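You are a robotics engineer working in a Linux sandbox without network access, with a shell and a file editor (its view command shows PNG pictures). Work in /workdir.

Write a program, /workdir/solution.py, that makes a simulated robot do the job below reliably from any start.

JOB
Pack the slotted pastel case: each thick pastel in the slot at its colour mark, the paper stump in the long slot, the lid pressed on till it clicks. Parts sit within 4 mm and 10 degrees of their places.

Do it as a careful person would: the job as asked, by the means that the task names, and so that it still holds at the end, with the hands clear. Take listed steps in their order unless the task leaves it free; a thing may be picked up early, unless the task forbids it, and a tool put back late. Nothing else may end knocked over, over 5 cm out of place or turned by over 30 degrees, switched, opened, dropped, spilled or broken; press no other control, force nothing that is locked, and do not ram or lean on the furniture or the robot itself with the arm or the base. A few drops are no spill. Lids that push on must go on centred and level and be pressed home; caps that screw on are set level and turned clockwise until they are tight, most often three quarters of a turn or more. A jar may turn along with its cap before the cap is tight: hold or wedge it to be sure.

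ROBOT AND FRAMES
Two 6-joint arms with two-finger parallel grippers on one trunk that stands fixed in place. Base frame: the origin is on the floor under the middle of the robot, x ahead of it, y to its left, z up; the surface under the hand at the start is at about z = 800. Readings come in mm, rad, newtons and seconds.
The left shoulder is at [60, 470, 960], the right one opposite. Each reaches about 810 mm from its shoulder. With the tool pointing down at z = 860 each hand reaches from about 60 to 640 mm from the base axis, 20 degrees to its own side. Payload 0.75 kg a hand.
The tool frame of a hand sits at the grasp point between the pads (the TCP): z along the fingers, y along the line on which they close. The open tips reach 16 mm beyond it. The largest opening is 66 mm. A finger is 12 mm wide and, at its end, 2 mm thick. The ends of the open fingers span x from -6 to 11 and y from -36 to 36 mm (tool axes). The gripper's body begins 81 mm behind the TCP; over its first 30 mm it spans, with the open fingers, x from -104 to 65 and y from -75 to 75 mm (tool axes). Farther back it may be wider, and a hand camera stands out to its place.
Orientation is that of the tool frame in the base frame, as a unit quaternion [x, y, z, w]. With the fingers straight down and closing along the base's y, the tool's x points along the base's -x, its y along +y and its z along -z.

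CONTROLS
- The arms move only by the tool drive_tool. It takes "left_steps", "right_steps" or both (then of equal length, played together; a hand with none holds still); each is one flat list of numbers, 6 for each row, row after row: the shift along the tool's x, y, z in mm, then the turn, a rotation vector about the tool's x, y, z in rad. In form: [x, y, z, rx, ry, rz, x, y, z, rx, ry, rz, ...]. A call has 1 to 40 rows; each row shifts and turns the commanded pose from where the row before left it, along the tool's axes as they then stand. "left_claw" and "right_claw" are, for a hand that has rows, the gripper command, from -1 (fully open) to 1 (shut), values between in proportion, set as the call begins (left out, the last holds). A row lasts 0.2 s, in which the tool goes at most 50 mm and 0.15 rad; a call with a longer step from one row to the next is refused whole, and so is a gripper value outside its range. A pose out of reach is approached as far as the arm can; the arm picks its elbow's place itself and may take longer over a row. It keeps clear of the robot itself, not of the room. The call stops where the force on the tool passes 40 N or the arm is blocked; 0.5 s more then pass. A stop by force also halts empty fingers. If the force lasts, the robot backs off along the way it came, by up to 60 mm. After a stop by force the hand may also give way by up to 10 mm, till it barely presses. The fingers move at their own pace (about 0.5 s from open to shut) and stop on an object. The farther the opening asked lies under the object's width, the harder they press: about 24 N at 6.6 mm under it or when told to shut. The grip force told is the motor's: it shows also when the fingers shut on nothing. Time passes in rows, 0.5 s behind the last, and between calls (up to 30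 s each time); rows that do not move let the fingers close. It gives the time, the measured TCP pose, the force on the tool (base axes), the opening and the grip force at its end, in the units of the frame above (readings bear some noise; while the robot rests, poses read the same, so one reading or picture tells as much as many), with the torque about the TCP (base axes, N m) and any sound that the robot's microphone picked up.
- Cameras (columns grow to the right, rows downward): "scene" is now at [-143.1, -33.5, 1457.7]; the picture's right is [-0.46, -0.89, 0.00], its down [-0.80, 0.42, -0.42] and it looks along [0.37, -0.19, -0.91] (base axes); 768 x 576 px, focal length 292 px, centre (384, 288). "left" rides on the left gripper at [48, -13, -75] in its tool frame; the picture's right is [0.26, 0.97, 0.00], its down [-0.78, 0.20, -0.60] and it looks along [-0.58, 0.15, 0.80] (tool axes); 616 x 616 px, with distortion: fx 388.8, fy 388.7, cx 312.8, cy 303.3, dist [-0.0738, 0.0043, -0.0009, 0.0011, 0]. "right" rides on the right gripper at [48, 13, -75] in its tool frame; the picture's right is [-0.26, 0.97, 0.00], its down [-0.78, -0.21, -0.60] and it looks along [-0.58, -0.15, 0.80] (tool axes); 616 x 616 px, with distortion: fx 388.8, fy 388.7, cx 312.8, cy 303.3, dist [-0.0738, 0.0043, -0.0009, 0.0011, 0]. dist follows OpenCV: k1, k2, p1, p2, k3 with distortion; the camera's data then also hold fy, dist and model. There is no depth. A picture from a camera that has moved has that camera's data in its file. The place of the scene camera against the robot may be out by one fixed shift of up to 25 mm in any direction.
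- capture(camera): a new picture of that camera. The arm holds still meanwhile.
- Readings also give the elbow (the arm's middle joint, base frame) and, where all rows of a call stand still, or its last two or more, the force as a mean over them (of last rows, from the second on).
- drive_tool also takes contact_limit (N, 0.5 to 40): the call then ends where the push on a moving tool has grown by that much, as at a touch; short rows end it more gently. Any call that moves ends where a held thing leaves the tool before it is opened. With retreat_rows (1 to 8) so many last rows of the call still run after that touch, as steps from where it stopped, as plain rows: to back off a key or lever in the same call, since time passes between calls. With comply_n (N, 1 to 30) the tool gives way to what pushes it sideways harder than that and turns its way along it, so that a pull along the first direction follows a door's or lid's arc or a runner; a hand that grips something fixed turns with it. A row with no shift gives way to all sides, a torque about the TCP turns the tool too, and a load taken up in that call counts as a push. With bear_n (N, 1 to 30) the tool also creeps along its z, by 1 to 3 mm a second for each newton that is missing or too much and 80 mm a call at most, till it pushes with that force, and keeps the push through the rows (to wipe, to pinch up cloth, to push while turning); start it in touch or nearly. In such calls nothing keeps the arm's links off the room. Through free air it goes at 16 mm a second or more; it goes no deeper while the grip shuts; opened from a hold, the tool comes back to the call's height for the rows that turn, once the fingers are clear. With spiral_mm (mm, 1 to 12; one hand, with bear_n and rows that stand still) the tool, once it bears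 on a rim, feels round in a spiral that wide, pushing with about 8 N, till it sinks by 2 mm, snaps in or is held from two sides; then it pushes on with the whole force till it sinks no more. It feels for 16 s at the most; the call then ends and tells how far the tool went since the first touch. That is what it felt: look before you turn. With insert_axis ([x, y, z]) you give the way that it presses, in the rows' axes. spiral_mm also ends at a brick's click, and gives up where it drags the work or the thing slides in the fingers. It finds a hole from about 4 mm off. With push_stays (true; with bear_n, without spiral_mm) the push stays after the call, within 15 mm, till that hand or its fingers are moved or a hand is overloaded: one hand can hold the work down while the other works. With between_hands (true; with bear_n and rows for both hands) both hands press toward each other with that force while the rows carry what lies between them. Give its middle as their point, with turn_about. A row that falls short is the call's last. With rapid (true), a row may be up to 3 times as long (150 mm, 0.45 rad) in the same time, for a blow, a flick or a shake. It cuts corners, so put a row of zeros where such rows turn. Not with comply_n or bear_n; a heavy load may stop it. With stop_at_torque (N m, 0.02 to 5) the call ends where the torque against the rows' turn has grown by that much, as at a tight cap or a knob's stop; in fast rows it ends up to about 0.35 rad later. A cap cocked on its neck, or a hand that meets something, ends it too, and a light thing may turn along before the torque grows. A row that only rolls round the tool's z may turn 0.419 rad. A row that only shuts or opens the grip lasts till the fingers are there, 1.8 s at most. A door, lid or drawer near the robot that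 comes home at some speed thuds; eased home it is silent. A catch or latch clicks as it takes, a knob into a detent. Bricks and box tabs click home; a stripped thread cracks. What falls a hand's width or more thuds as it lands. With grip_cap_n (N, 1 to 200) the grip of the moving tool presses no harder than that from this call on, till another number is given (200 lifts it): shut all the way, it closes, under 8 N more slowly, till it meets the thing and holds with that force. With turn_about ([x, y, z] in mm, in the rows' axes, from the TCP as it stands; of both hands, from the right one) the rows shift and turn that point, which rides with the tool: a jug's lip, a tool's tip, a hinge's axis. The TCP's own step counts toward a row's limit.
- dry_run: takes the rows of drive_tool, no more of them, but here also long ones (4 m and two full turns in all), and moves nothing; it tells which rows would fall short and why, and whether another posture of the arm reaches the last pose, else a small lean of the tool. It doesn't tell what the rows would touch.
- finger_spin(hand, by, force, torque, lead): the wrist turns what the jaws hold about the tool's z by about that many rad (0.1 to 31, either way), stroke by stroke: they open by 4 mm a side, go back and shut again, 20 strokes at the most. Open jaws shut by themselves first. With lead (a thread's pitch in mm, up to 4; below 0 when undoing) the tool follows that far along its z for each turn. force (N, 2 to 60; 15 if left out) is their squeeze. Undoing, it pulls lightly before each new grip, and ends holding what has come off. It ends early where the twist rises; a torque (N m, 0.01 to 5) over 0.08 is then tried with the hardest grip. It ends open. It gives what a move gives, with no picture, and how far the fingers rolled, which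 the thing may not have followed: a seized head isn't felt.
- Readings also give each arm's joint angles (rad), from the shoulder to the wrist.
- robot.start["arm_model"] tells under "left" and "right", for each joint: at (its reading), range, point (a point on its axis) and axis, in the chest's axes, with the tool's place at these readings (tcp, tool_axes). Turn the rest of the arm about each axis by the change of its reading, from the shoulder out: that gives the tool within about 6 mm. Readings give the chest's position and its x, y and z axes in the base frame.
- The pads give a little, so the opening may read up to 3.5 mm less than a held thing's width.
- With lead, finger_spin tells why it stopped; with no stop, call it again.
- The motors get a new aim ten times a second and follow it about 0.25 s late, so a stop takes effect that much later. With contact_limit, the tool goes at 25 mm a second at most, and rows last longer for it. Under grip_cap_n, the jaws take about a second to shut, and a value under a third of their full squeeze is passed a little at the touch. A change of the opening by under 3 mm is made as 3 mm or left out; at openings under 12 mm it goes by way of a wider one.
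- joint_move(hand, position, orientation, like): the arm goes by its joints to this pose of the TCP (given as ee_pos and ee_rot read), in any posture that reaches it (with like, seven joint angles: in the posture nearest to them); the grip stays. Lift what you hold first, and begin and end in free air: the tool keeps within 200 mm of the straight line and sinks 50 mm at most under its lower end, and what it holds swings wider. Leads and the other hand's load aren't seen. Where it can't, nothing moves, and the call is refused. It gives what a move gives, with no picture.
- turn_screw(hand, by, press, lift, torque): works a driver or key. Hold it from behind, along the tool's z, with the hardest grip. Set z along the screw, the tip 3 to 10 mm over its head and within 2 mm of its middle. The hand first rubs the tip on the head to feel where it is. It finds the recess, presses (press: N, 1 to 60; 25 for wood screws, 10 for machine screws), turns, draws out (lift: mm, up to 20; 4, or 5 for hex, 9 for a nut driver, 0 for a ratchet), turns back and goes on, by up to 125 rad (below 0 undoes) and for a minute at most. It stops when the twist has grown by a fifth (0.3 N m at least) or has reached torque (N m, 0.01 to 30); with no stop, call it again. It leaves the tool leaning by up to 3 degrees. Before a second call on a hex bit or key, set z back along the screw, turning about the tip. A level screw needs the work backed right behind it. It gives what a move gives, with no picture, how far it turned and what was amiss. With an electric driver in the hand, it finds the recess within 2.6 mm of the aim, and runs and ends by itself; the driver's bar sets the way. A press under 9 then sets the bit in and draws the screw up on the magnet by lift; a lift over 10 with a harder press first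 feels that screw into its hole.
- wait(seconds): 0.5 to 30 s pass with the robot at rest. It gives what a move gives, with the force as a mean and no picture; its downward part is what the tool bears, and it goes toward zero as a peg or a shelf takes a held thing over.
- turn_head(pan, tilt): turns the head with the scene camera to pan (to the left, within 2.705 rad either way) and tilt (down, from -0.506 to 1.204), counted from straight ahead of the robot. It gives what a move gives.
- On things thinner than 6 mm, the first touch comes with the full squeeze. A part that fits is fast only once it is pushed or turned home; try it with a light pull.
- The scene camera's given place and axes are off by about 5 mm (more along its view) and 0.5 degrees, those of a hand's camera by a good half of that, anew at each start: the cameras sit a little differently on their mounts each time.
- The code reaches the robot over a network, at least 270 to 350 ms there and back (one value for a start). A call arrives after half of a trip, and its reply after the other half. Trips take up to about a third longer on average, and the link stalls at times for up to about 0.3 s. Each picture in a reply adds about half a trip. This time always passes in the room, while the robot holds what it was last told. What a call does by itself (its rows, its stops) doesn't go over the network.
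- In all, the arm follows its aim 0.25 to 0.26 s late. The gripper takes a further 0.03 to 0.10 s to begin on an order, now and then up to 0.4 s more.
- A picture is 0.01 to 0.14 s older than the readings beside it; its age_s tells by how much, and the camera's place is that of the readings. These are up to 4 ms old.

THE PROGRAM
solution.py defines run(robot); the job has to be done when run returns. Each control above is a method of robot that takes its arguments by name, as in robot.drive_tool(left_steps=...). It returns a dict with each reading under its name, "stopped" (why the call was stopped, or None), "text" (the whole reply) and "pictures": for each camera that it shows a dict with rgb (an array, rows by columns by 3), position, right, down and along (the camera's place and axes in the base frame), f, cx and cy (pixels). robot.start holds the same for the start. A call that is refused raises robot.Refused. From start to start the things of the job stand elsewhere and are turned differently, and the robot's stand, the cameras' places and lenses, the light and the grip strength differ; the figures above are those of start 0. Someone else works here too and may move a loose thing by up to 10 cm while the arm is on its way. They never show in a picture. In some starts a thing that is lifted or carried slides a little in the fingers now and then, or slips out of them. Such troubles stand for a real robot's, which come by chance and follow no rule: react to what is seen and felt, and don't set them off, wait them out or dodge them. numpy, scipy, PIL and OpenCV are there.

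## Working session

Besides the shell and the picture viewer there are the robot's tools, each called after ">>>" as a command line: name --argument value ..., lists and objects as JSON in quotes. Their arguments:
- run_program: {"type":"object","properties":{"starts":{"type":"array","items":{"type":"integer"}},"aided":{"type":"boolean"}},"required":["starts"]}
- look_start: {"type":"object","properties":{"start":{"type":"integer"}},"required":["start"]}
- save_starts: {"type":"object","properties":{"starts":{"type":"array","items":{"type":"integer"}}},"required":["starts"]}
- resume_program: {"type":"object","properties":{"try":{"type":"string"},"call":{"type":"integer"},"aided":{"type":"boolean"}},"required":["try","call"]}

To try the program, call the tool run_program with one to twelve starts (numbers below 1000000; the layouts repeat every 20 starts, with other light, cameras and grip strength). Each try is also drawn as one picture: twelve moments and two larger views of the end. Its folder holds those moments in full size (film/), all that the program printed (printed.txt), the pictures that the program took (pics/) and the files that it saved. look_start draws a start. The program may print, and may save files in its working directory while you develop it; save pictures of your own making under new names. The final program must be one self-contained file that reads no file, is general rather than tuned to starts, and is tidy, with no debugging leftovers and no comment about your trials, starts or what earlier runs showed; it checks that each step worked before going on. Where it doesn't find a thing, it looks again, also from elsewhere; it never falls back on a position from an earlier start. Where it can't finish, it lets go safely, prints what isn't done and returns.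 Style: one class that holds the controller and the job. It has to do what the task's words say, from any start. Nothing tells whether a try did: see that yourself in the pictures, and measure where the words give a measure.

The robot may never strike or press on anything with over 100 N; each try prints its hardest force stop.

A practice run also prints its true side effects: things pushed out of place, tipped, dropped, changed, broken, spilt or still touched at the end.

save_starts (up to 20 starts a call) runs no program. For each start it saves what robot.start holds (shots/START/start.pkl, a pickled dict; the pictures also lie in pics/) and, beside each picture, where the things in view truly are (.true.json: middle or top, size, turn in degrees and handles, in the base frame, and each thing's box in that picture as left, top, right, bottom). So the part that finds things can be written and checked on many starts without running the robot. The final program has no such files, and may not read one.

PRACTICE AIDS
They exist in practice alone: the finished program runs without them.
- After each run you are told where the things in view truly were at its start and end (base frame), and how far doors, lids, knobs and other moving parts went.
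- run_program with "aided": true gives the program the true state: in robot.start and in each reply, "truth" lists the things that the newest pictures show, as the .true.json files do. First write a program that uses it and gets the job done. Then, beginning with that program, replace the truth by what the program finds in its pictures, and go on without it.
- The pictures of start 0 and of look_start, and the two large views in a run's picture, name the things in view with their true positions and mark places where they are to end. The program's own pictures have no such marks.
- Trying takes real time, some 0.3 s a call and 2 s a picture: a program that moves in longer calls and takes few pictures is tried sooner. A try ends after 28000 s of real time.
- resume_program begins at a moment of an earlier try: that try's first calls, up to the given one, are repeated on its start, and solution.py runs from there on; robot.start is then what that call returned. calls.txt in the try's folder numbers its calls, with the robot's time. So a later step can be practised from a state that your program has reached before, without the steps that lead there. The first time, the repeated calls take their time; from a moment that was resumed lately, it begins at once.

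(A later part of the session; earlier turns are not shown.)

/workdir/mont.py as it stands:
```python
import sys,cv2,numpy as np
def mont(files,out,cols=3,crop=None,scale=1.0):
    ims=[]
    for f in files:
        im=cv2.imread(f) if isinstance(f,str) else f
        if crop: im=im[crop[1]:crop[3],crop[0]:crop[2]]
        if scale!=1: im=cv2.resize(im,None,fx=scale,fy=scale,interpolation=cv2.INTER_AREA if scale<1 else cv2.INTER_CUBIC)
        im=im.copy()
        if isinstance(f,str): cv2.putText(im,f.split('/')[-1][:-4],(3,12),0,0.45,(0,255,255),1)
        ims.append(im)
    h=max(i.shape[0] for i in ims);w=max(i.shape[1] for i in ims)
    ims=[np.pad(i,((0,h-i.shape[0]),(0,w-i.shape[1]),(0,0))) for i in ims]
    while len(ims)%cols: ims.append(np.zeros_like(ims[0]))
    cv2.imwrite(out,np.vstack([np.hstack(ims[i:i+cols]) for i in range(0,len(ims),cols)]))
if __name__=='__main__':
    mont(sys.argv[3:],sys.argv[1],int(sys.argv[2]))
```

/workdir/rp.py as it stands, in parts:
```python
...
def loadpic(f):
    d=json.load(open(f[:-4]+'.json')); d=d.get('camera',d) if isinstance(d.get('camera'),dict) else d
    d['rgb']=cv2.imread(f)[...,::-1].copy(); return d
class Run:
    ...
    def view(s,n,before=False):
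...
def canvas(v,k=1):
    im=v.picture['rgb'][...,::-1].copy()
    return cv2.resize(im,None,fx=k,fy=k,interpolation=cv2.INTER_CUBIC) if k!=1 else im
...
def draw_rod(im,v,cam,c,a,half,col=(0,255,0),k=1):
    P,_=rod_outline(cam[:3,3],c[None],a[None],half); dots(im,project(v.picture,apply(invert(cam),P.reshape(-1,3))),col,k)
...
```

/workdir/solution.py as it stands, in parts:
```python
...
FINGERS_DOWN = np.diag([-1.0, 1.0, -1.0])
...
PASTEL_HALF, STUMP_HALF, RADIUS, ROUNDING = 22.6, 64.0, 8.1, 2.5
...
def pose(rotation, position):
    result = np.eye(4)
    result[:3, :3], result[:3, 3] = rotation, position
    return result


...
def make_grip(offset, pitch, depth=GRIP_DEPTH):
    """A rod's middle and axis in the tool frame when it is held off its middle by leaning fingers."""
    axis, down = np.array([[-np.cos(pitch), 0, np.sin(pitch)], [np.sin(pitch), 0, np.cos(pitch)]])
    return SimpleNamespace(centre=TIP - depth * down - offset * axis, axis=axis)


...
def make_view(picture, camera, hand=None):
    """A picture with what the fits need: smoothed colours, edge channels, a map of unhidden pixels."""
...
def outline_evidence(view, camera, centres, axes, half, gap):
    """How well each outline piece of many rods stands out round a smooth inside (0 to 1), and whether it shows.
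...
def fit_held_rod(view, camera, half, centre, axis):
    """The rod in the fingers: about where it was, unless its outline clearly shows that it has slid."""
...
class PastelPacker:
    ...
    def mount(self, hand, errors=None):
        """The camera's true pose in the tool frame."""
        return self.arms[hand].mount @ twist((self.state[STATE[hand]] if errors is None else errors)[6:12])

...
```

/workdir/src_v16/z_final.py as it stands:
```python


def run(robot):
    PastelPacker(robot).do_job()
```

View /workdir/pics/m.png

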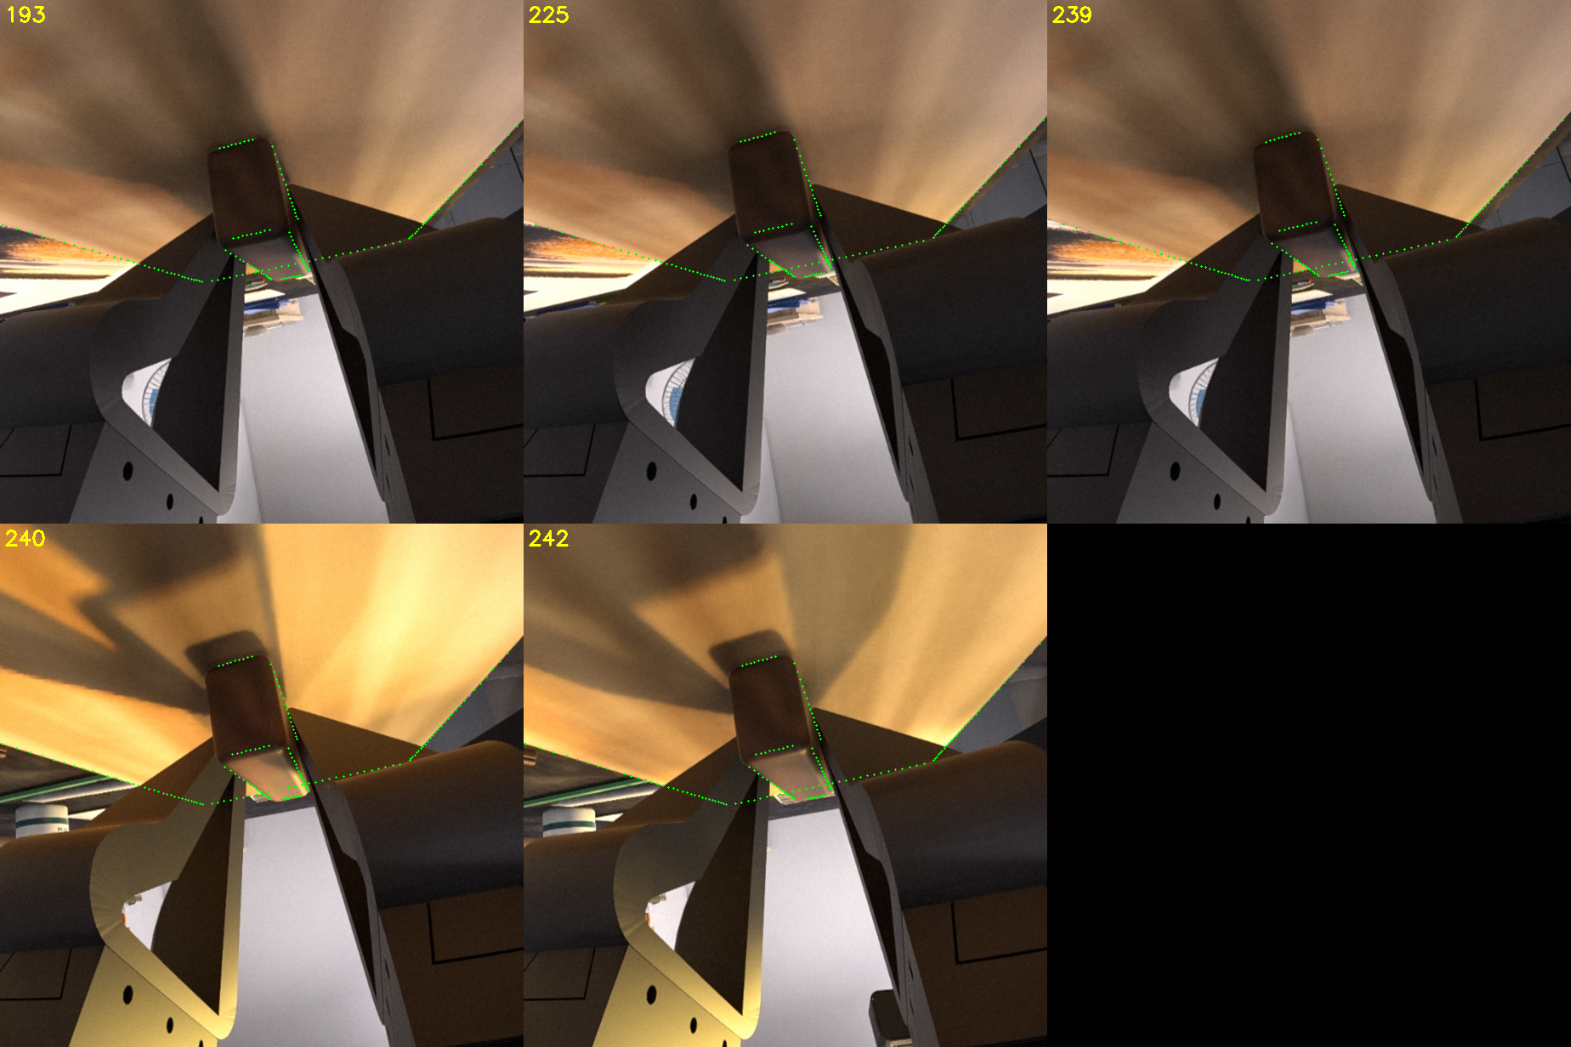

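```bash
cd /workdir && cat > t109.py <<'EOF'
from rp import *
import solution as S
r=Run('019_start223'); p=r.p; ims=[]
for n in range(90,94):
    e=r.e[n]; print(n,e['tag'],e['grips'][e['hand']],e['camera'][:3,3])
v0=r.view(92); cam=pose(FINGERS_DOWN,0)@p.mount('right')
def run(f,c,a,draw=True):
    pic=loadpic(f); v=make_view(pic,None,'right')
    s=fit_held_rod(v,cam,PASTEL_HALF,FINGERS_DOWN@c,FINGERS_DOWN@a)
    ev,sh=outline_evidence(v,cam,np.array([s.centre,FINGERS_DOWN@c]),np.array([s.axis,FINGERS_DOWN@a]),PASTEL_HALF,.5)
    print(f[-13:],c,'->',FINGERS_DOWN@s.centre,round(np.degrees(np.arcsin((FINGERS_DOWN@s.axis)[2]))),(ev*100).round().astype(int).tolist())
    im=canvas(v); draw_rod(im,v,cam,FINGERS_DOWN@c,FINGERS_DOWN@a,PASTEL_HALF,(255,255,0)); draw_rod(im,v,cam,s.centre,s.axis,PASTEL_HALF); ims.append(cv2.resize(im[20:360,150:430],None,fx=1.6,fy=1.6))
    return FINGERS_DOWN@s.centre,FINGERS_DOWN@s.axis
for sh in (11.5,14):
    g=make_grip(sh,0,7); c,a=g.centre,g.axis
    for n in (434,436,438): c,a=run(f'runs/018_start223/pics/{n}_right.png',c,a)
cv2.imwrite('pics/m.png',np.vstack([np.hstack(ims[:3]),np.hstack(ims[3:6])]))
EOF
OMP_NUM_THREADS=1 timeout 500 python t109.py
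```

```text
90 ('pass', 'black') None [399.3 -77.3 954.2]
91 ('grip', 'black') {'centre': array([14.2, -0. , 10.5]), 'axis': array([-1., -0., -0.])} [ 497.5 -188.8  932.6]
92 ('grip', 'black') {'centre': array([14.2, -0.5, 10.9]), 'axis': array([-1.,  0.,  0.])} [ 497.5 -186.7  921.6]
93 ('seat', 'black') None [ 490.8 -189.3  943. ]Traceback (most recent call last):
  File "/workdir/t109.py", line 16, in <module>
    for n in (434,436,438): c,a=run(f'runs/018_start223/pics/{n}_right.png',c,a)
                                ~~~^^^^^^^^^^^^^^^^^^^^^^^^^^^^^^^^^^^^^^^^^^^^^
  File "/workdir/t109.py", line 9, in run
    s=fit_held_rod(v,cam,PASTEL_HALF,FINGERS_DOWN@c,FINGERS_DOWN@a)
  File "/workdir/solution.py", line 638, in fit_held_rod
    view.free = view.near_free = np.ones_like(view.free)
                                              ^^^^^^^^^
AttributeError: 'types.SimpleNamespace' object has no attribute 'free'
```

View /workdir/pics/m.png

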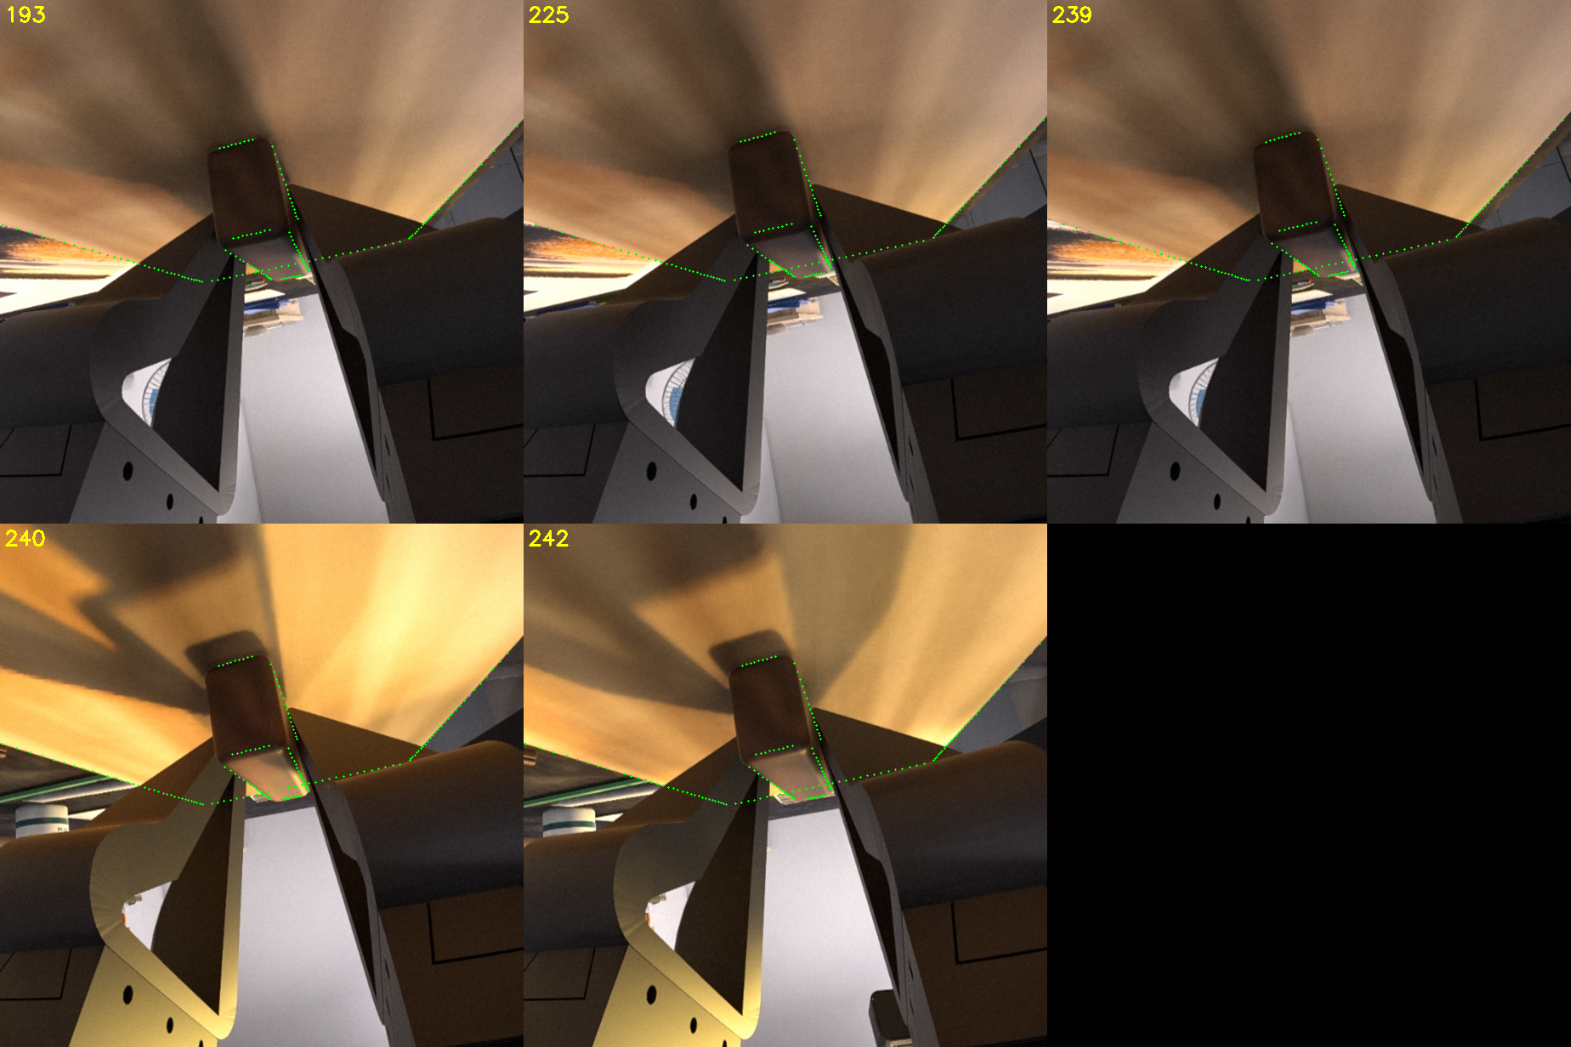

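```bash
cd /workdir && sed -i "s/v=make_view(pic,None,'right')/v=make_view(pic,None,'right'); v.free=v.clear/" t109.py && OMP_NUM_THREADS=1 timeout 500 python t109.py | tail -6
```

```text
434_right.png [14.6  0.  10. ] -> [21.5  0.5 10.6] 2 [[41, 71, 62, 32, 44, 72, 74, 56, 67, 68, 38, 23], [23, 66, 39, 19, 10, 68, 45, 26, 26, 11, 24, 44]]
436_right.png [21.5  0.5 10.6] -> [27.1  0.7 10.5] 0 [[29, 70, 71, 24, 21, 72, 78, 43, 63, 70, 47, 17], [48, 75, 57, 14, 51, 63, 70, 53, 29, 4, 10, 19]]
438_right.png [27.1  0.7 10.5] -> [28.6  0.6 10.9] 0 [[36, 76, 59, 33, 4, 63, 43, 50, 54, 64, 64, 7], [31, 76, 61, 11, 18, 63, 42, 39, 17, 31, 40, 10]]
434_right.png [17.1  0.  10. ] -> [21.4  0.6 10.4] 1 [[46, 74, 64, 31, 49, 74, 65, 59, 62, 49, 32, 24], [24, 57, 43, 11, 9, 57, 34, 21, 37, 28, 14, 20]]
436_right.png [21.4  0.6 10.4] -> [27.1  0.8 10.5] -1 [[29, 69, 70, 19, 21, 71, 77, 42, 62, 75, 48, 21], [48, 76, 45, 21, 54, 65, 70, 54, 23, 1, 13, 14]]
438_right.png [27.1  0.8 10.5] -> [28.4  0.7 10.6] -1 [[32, 75, 56, 20, 4, 60, 36, 51, 53, 59, 54, 4], [30, 77, 63, 9, 19, 63, 43, 38, 22, 41, 38, 13]]
```

View /workdir/pics/m.png

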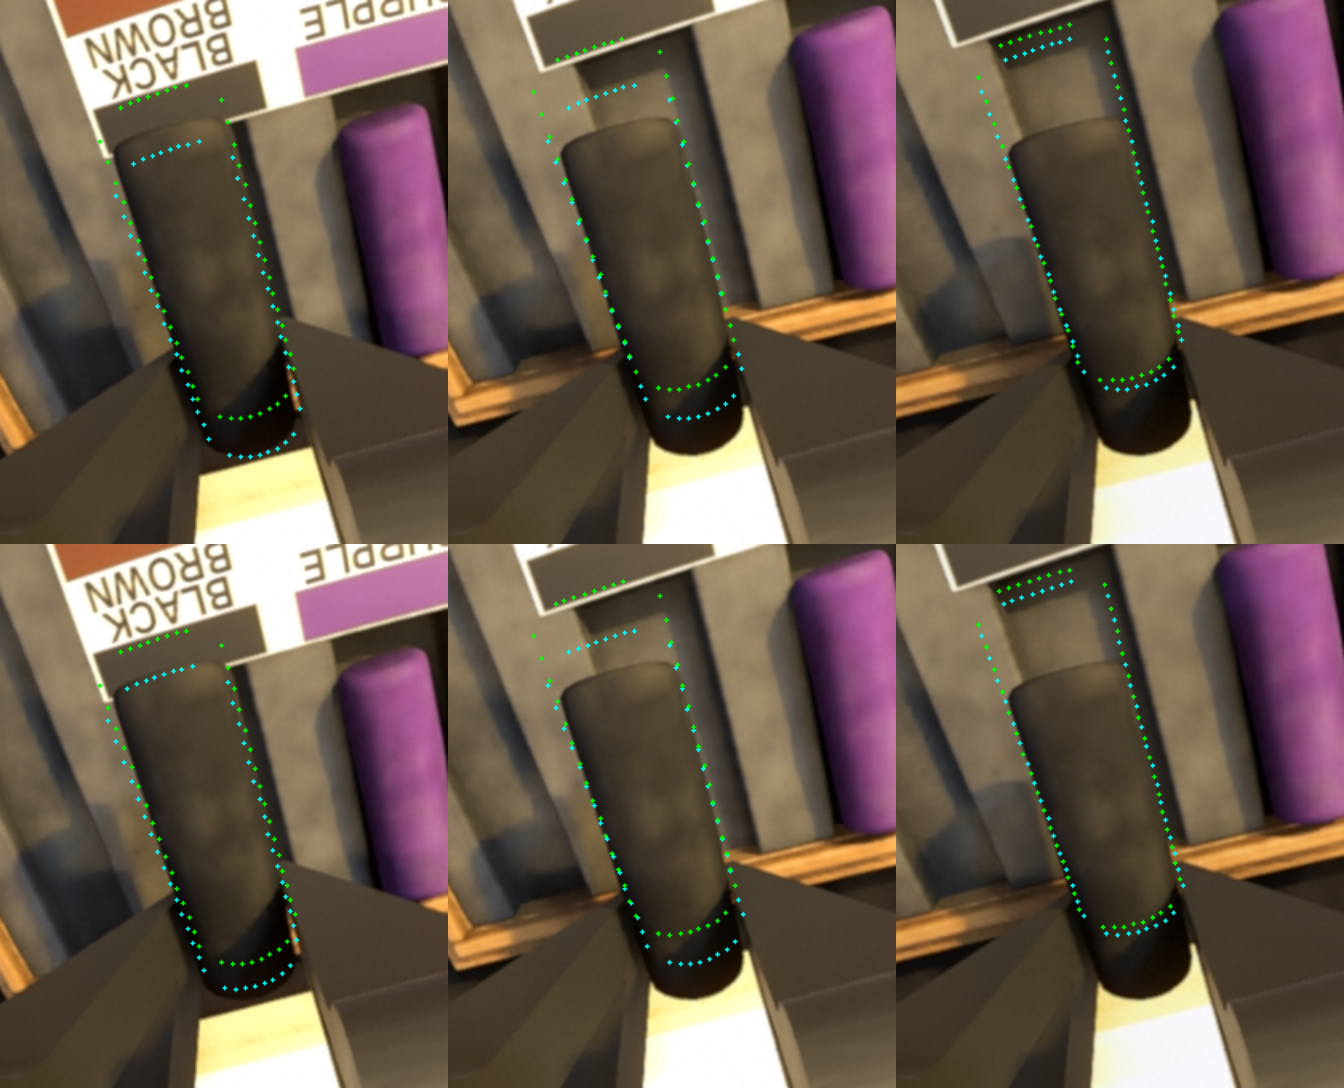

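```bash
cd /workdir && ls && wc -l src/*.py && cat build.sh final.sh ed.py && md5sum final_v16.py solution.py
```

```text
aims.pkl
along.npy
ba.py
base_probe.py
build.sh
e1.py
e2.py
ed.py
ends.pkl
final.py
final.sh
final_v16.py
fit2.py
fit3.py
fitcase.py
g.py
gen.py
k1.pkl
k2.pkl
kd.pkl
kfit.py
kfit2.py
kin.py
m1.pkl
m2.pkl
mm.py
mont.py
o1.txt
o2.txt
pale1.pkl
pale2.pkl
pics
q.py
rp.py
runs
shots
solution.py
src
src_v14
src_v15
src_v16
start0
t1.py
t10.py
t100.py
t101.py
t102.py
t103.py
t104.py
t105.py
t106.py
t107.py
t108.py
t109.py
t11.py
t12.py
t13.py
t14.py
t15.py
t16.py
t17.py
t18.py
t19.py
t2.py
t20.py
t21.py
t22.py
t23.py
t24.py
t25.py
t26.py
t27.py
t28.py
t29.py
t3.py
t30.py
t31.py
t32.py
t33.py
t4.py
t40.py
t41.py
t42.py
t43.py
t44.py
t45.py
t46.py
t47.py
t48.py
t5.py
t50.py
t51.py
t52.py
t53.py
t54.py
t55.py
t56.py
t57.py
t58.py
t59.py
t6.py
t60.py
t61.py
t62.py
t63.py
t64.py
t65.py
t66.py
t67.py
t68.py
t69.py
t7.py
t70.py
t71.py
t72.py
t73.py
t74.py
t75.py
t76.py
t77.py
t78.py
t79.py
t8.py
t80.py
t81.py
t82.py
t83.py
t84.py
t85.py
t86.py
t87.py
t88.py
t89.py
t9.py
t90.py
t91.py
t92.py
t93.py
t94.py
t95.py
t96.py
t97.py
t98.py
t99.py
t_plan.py
t_sum.py
t_sum2.py
z_exp_old.py
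zoom.py
   503 src/a_geometry.py
   298 src/b_rods.py
   391 src/c_control.py
   181 src/c_stock.py
   340 src/d_rods.py
   221 src/e_job.py
    80 src/y_dev.py
    38 src/z_aided.py
    44 src/z_exp.py
     4 src/z_final.py
    21 src/z_fric.py
    32 src/z_lid.py
     1 src/z_none.py
     5 src/z_run.py
    20 src/z_test.py
  2179 total
cat src/a_*.py src/b_*.py src/c_*.py src/d_*.py src/e_*.py src/y_dev.py ${1:-src/z_test.py} > solution.py 2>/dev/null; python3 -c "import solution"
cat src/a_*.py src/b_*.py src/c_*.py src/d_*.py src/e_*.py src/z_final.py > ${1:-solution.py}
def sub(f,a,b):
    f='src/'+f; s=open(f).read(); assert s.count(a)==1,(f,a,s.count(a)); open(f,'w').write(s.replace(a,b))
def between(f,a,b,new):
    f='src/'+f; s=open(f).read(); i=s.index(a); j=s.index(b,i) if b else len(s); open(f,'w').write(s[:i]+new+s[j:])
87706a297607996f5496e8cb2f9d4658  final_v16.py
fe4cd1397063185b4c3899c1e4748f6b  solution.py
```

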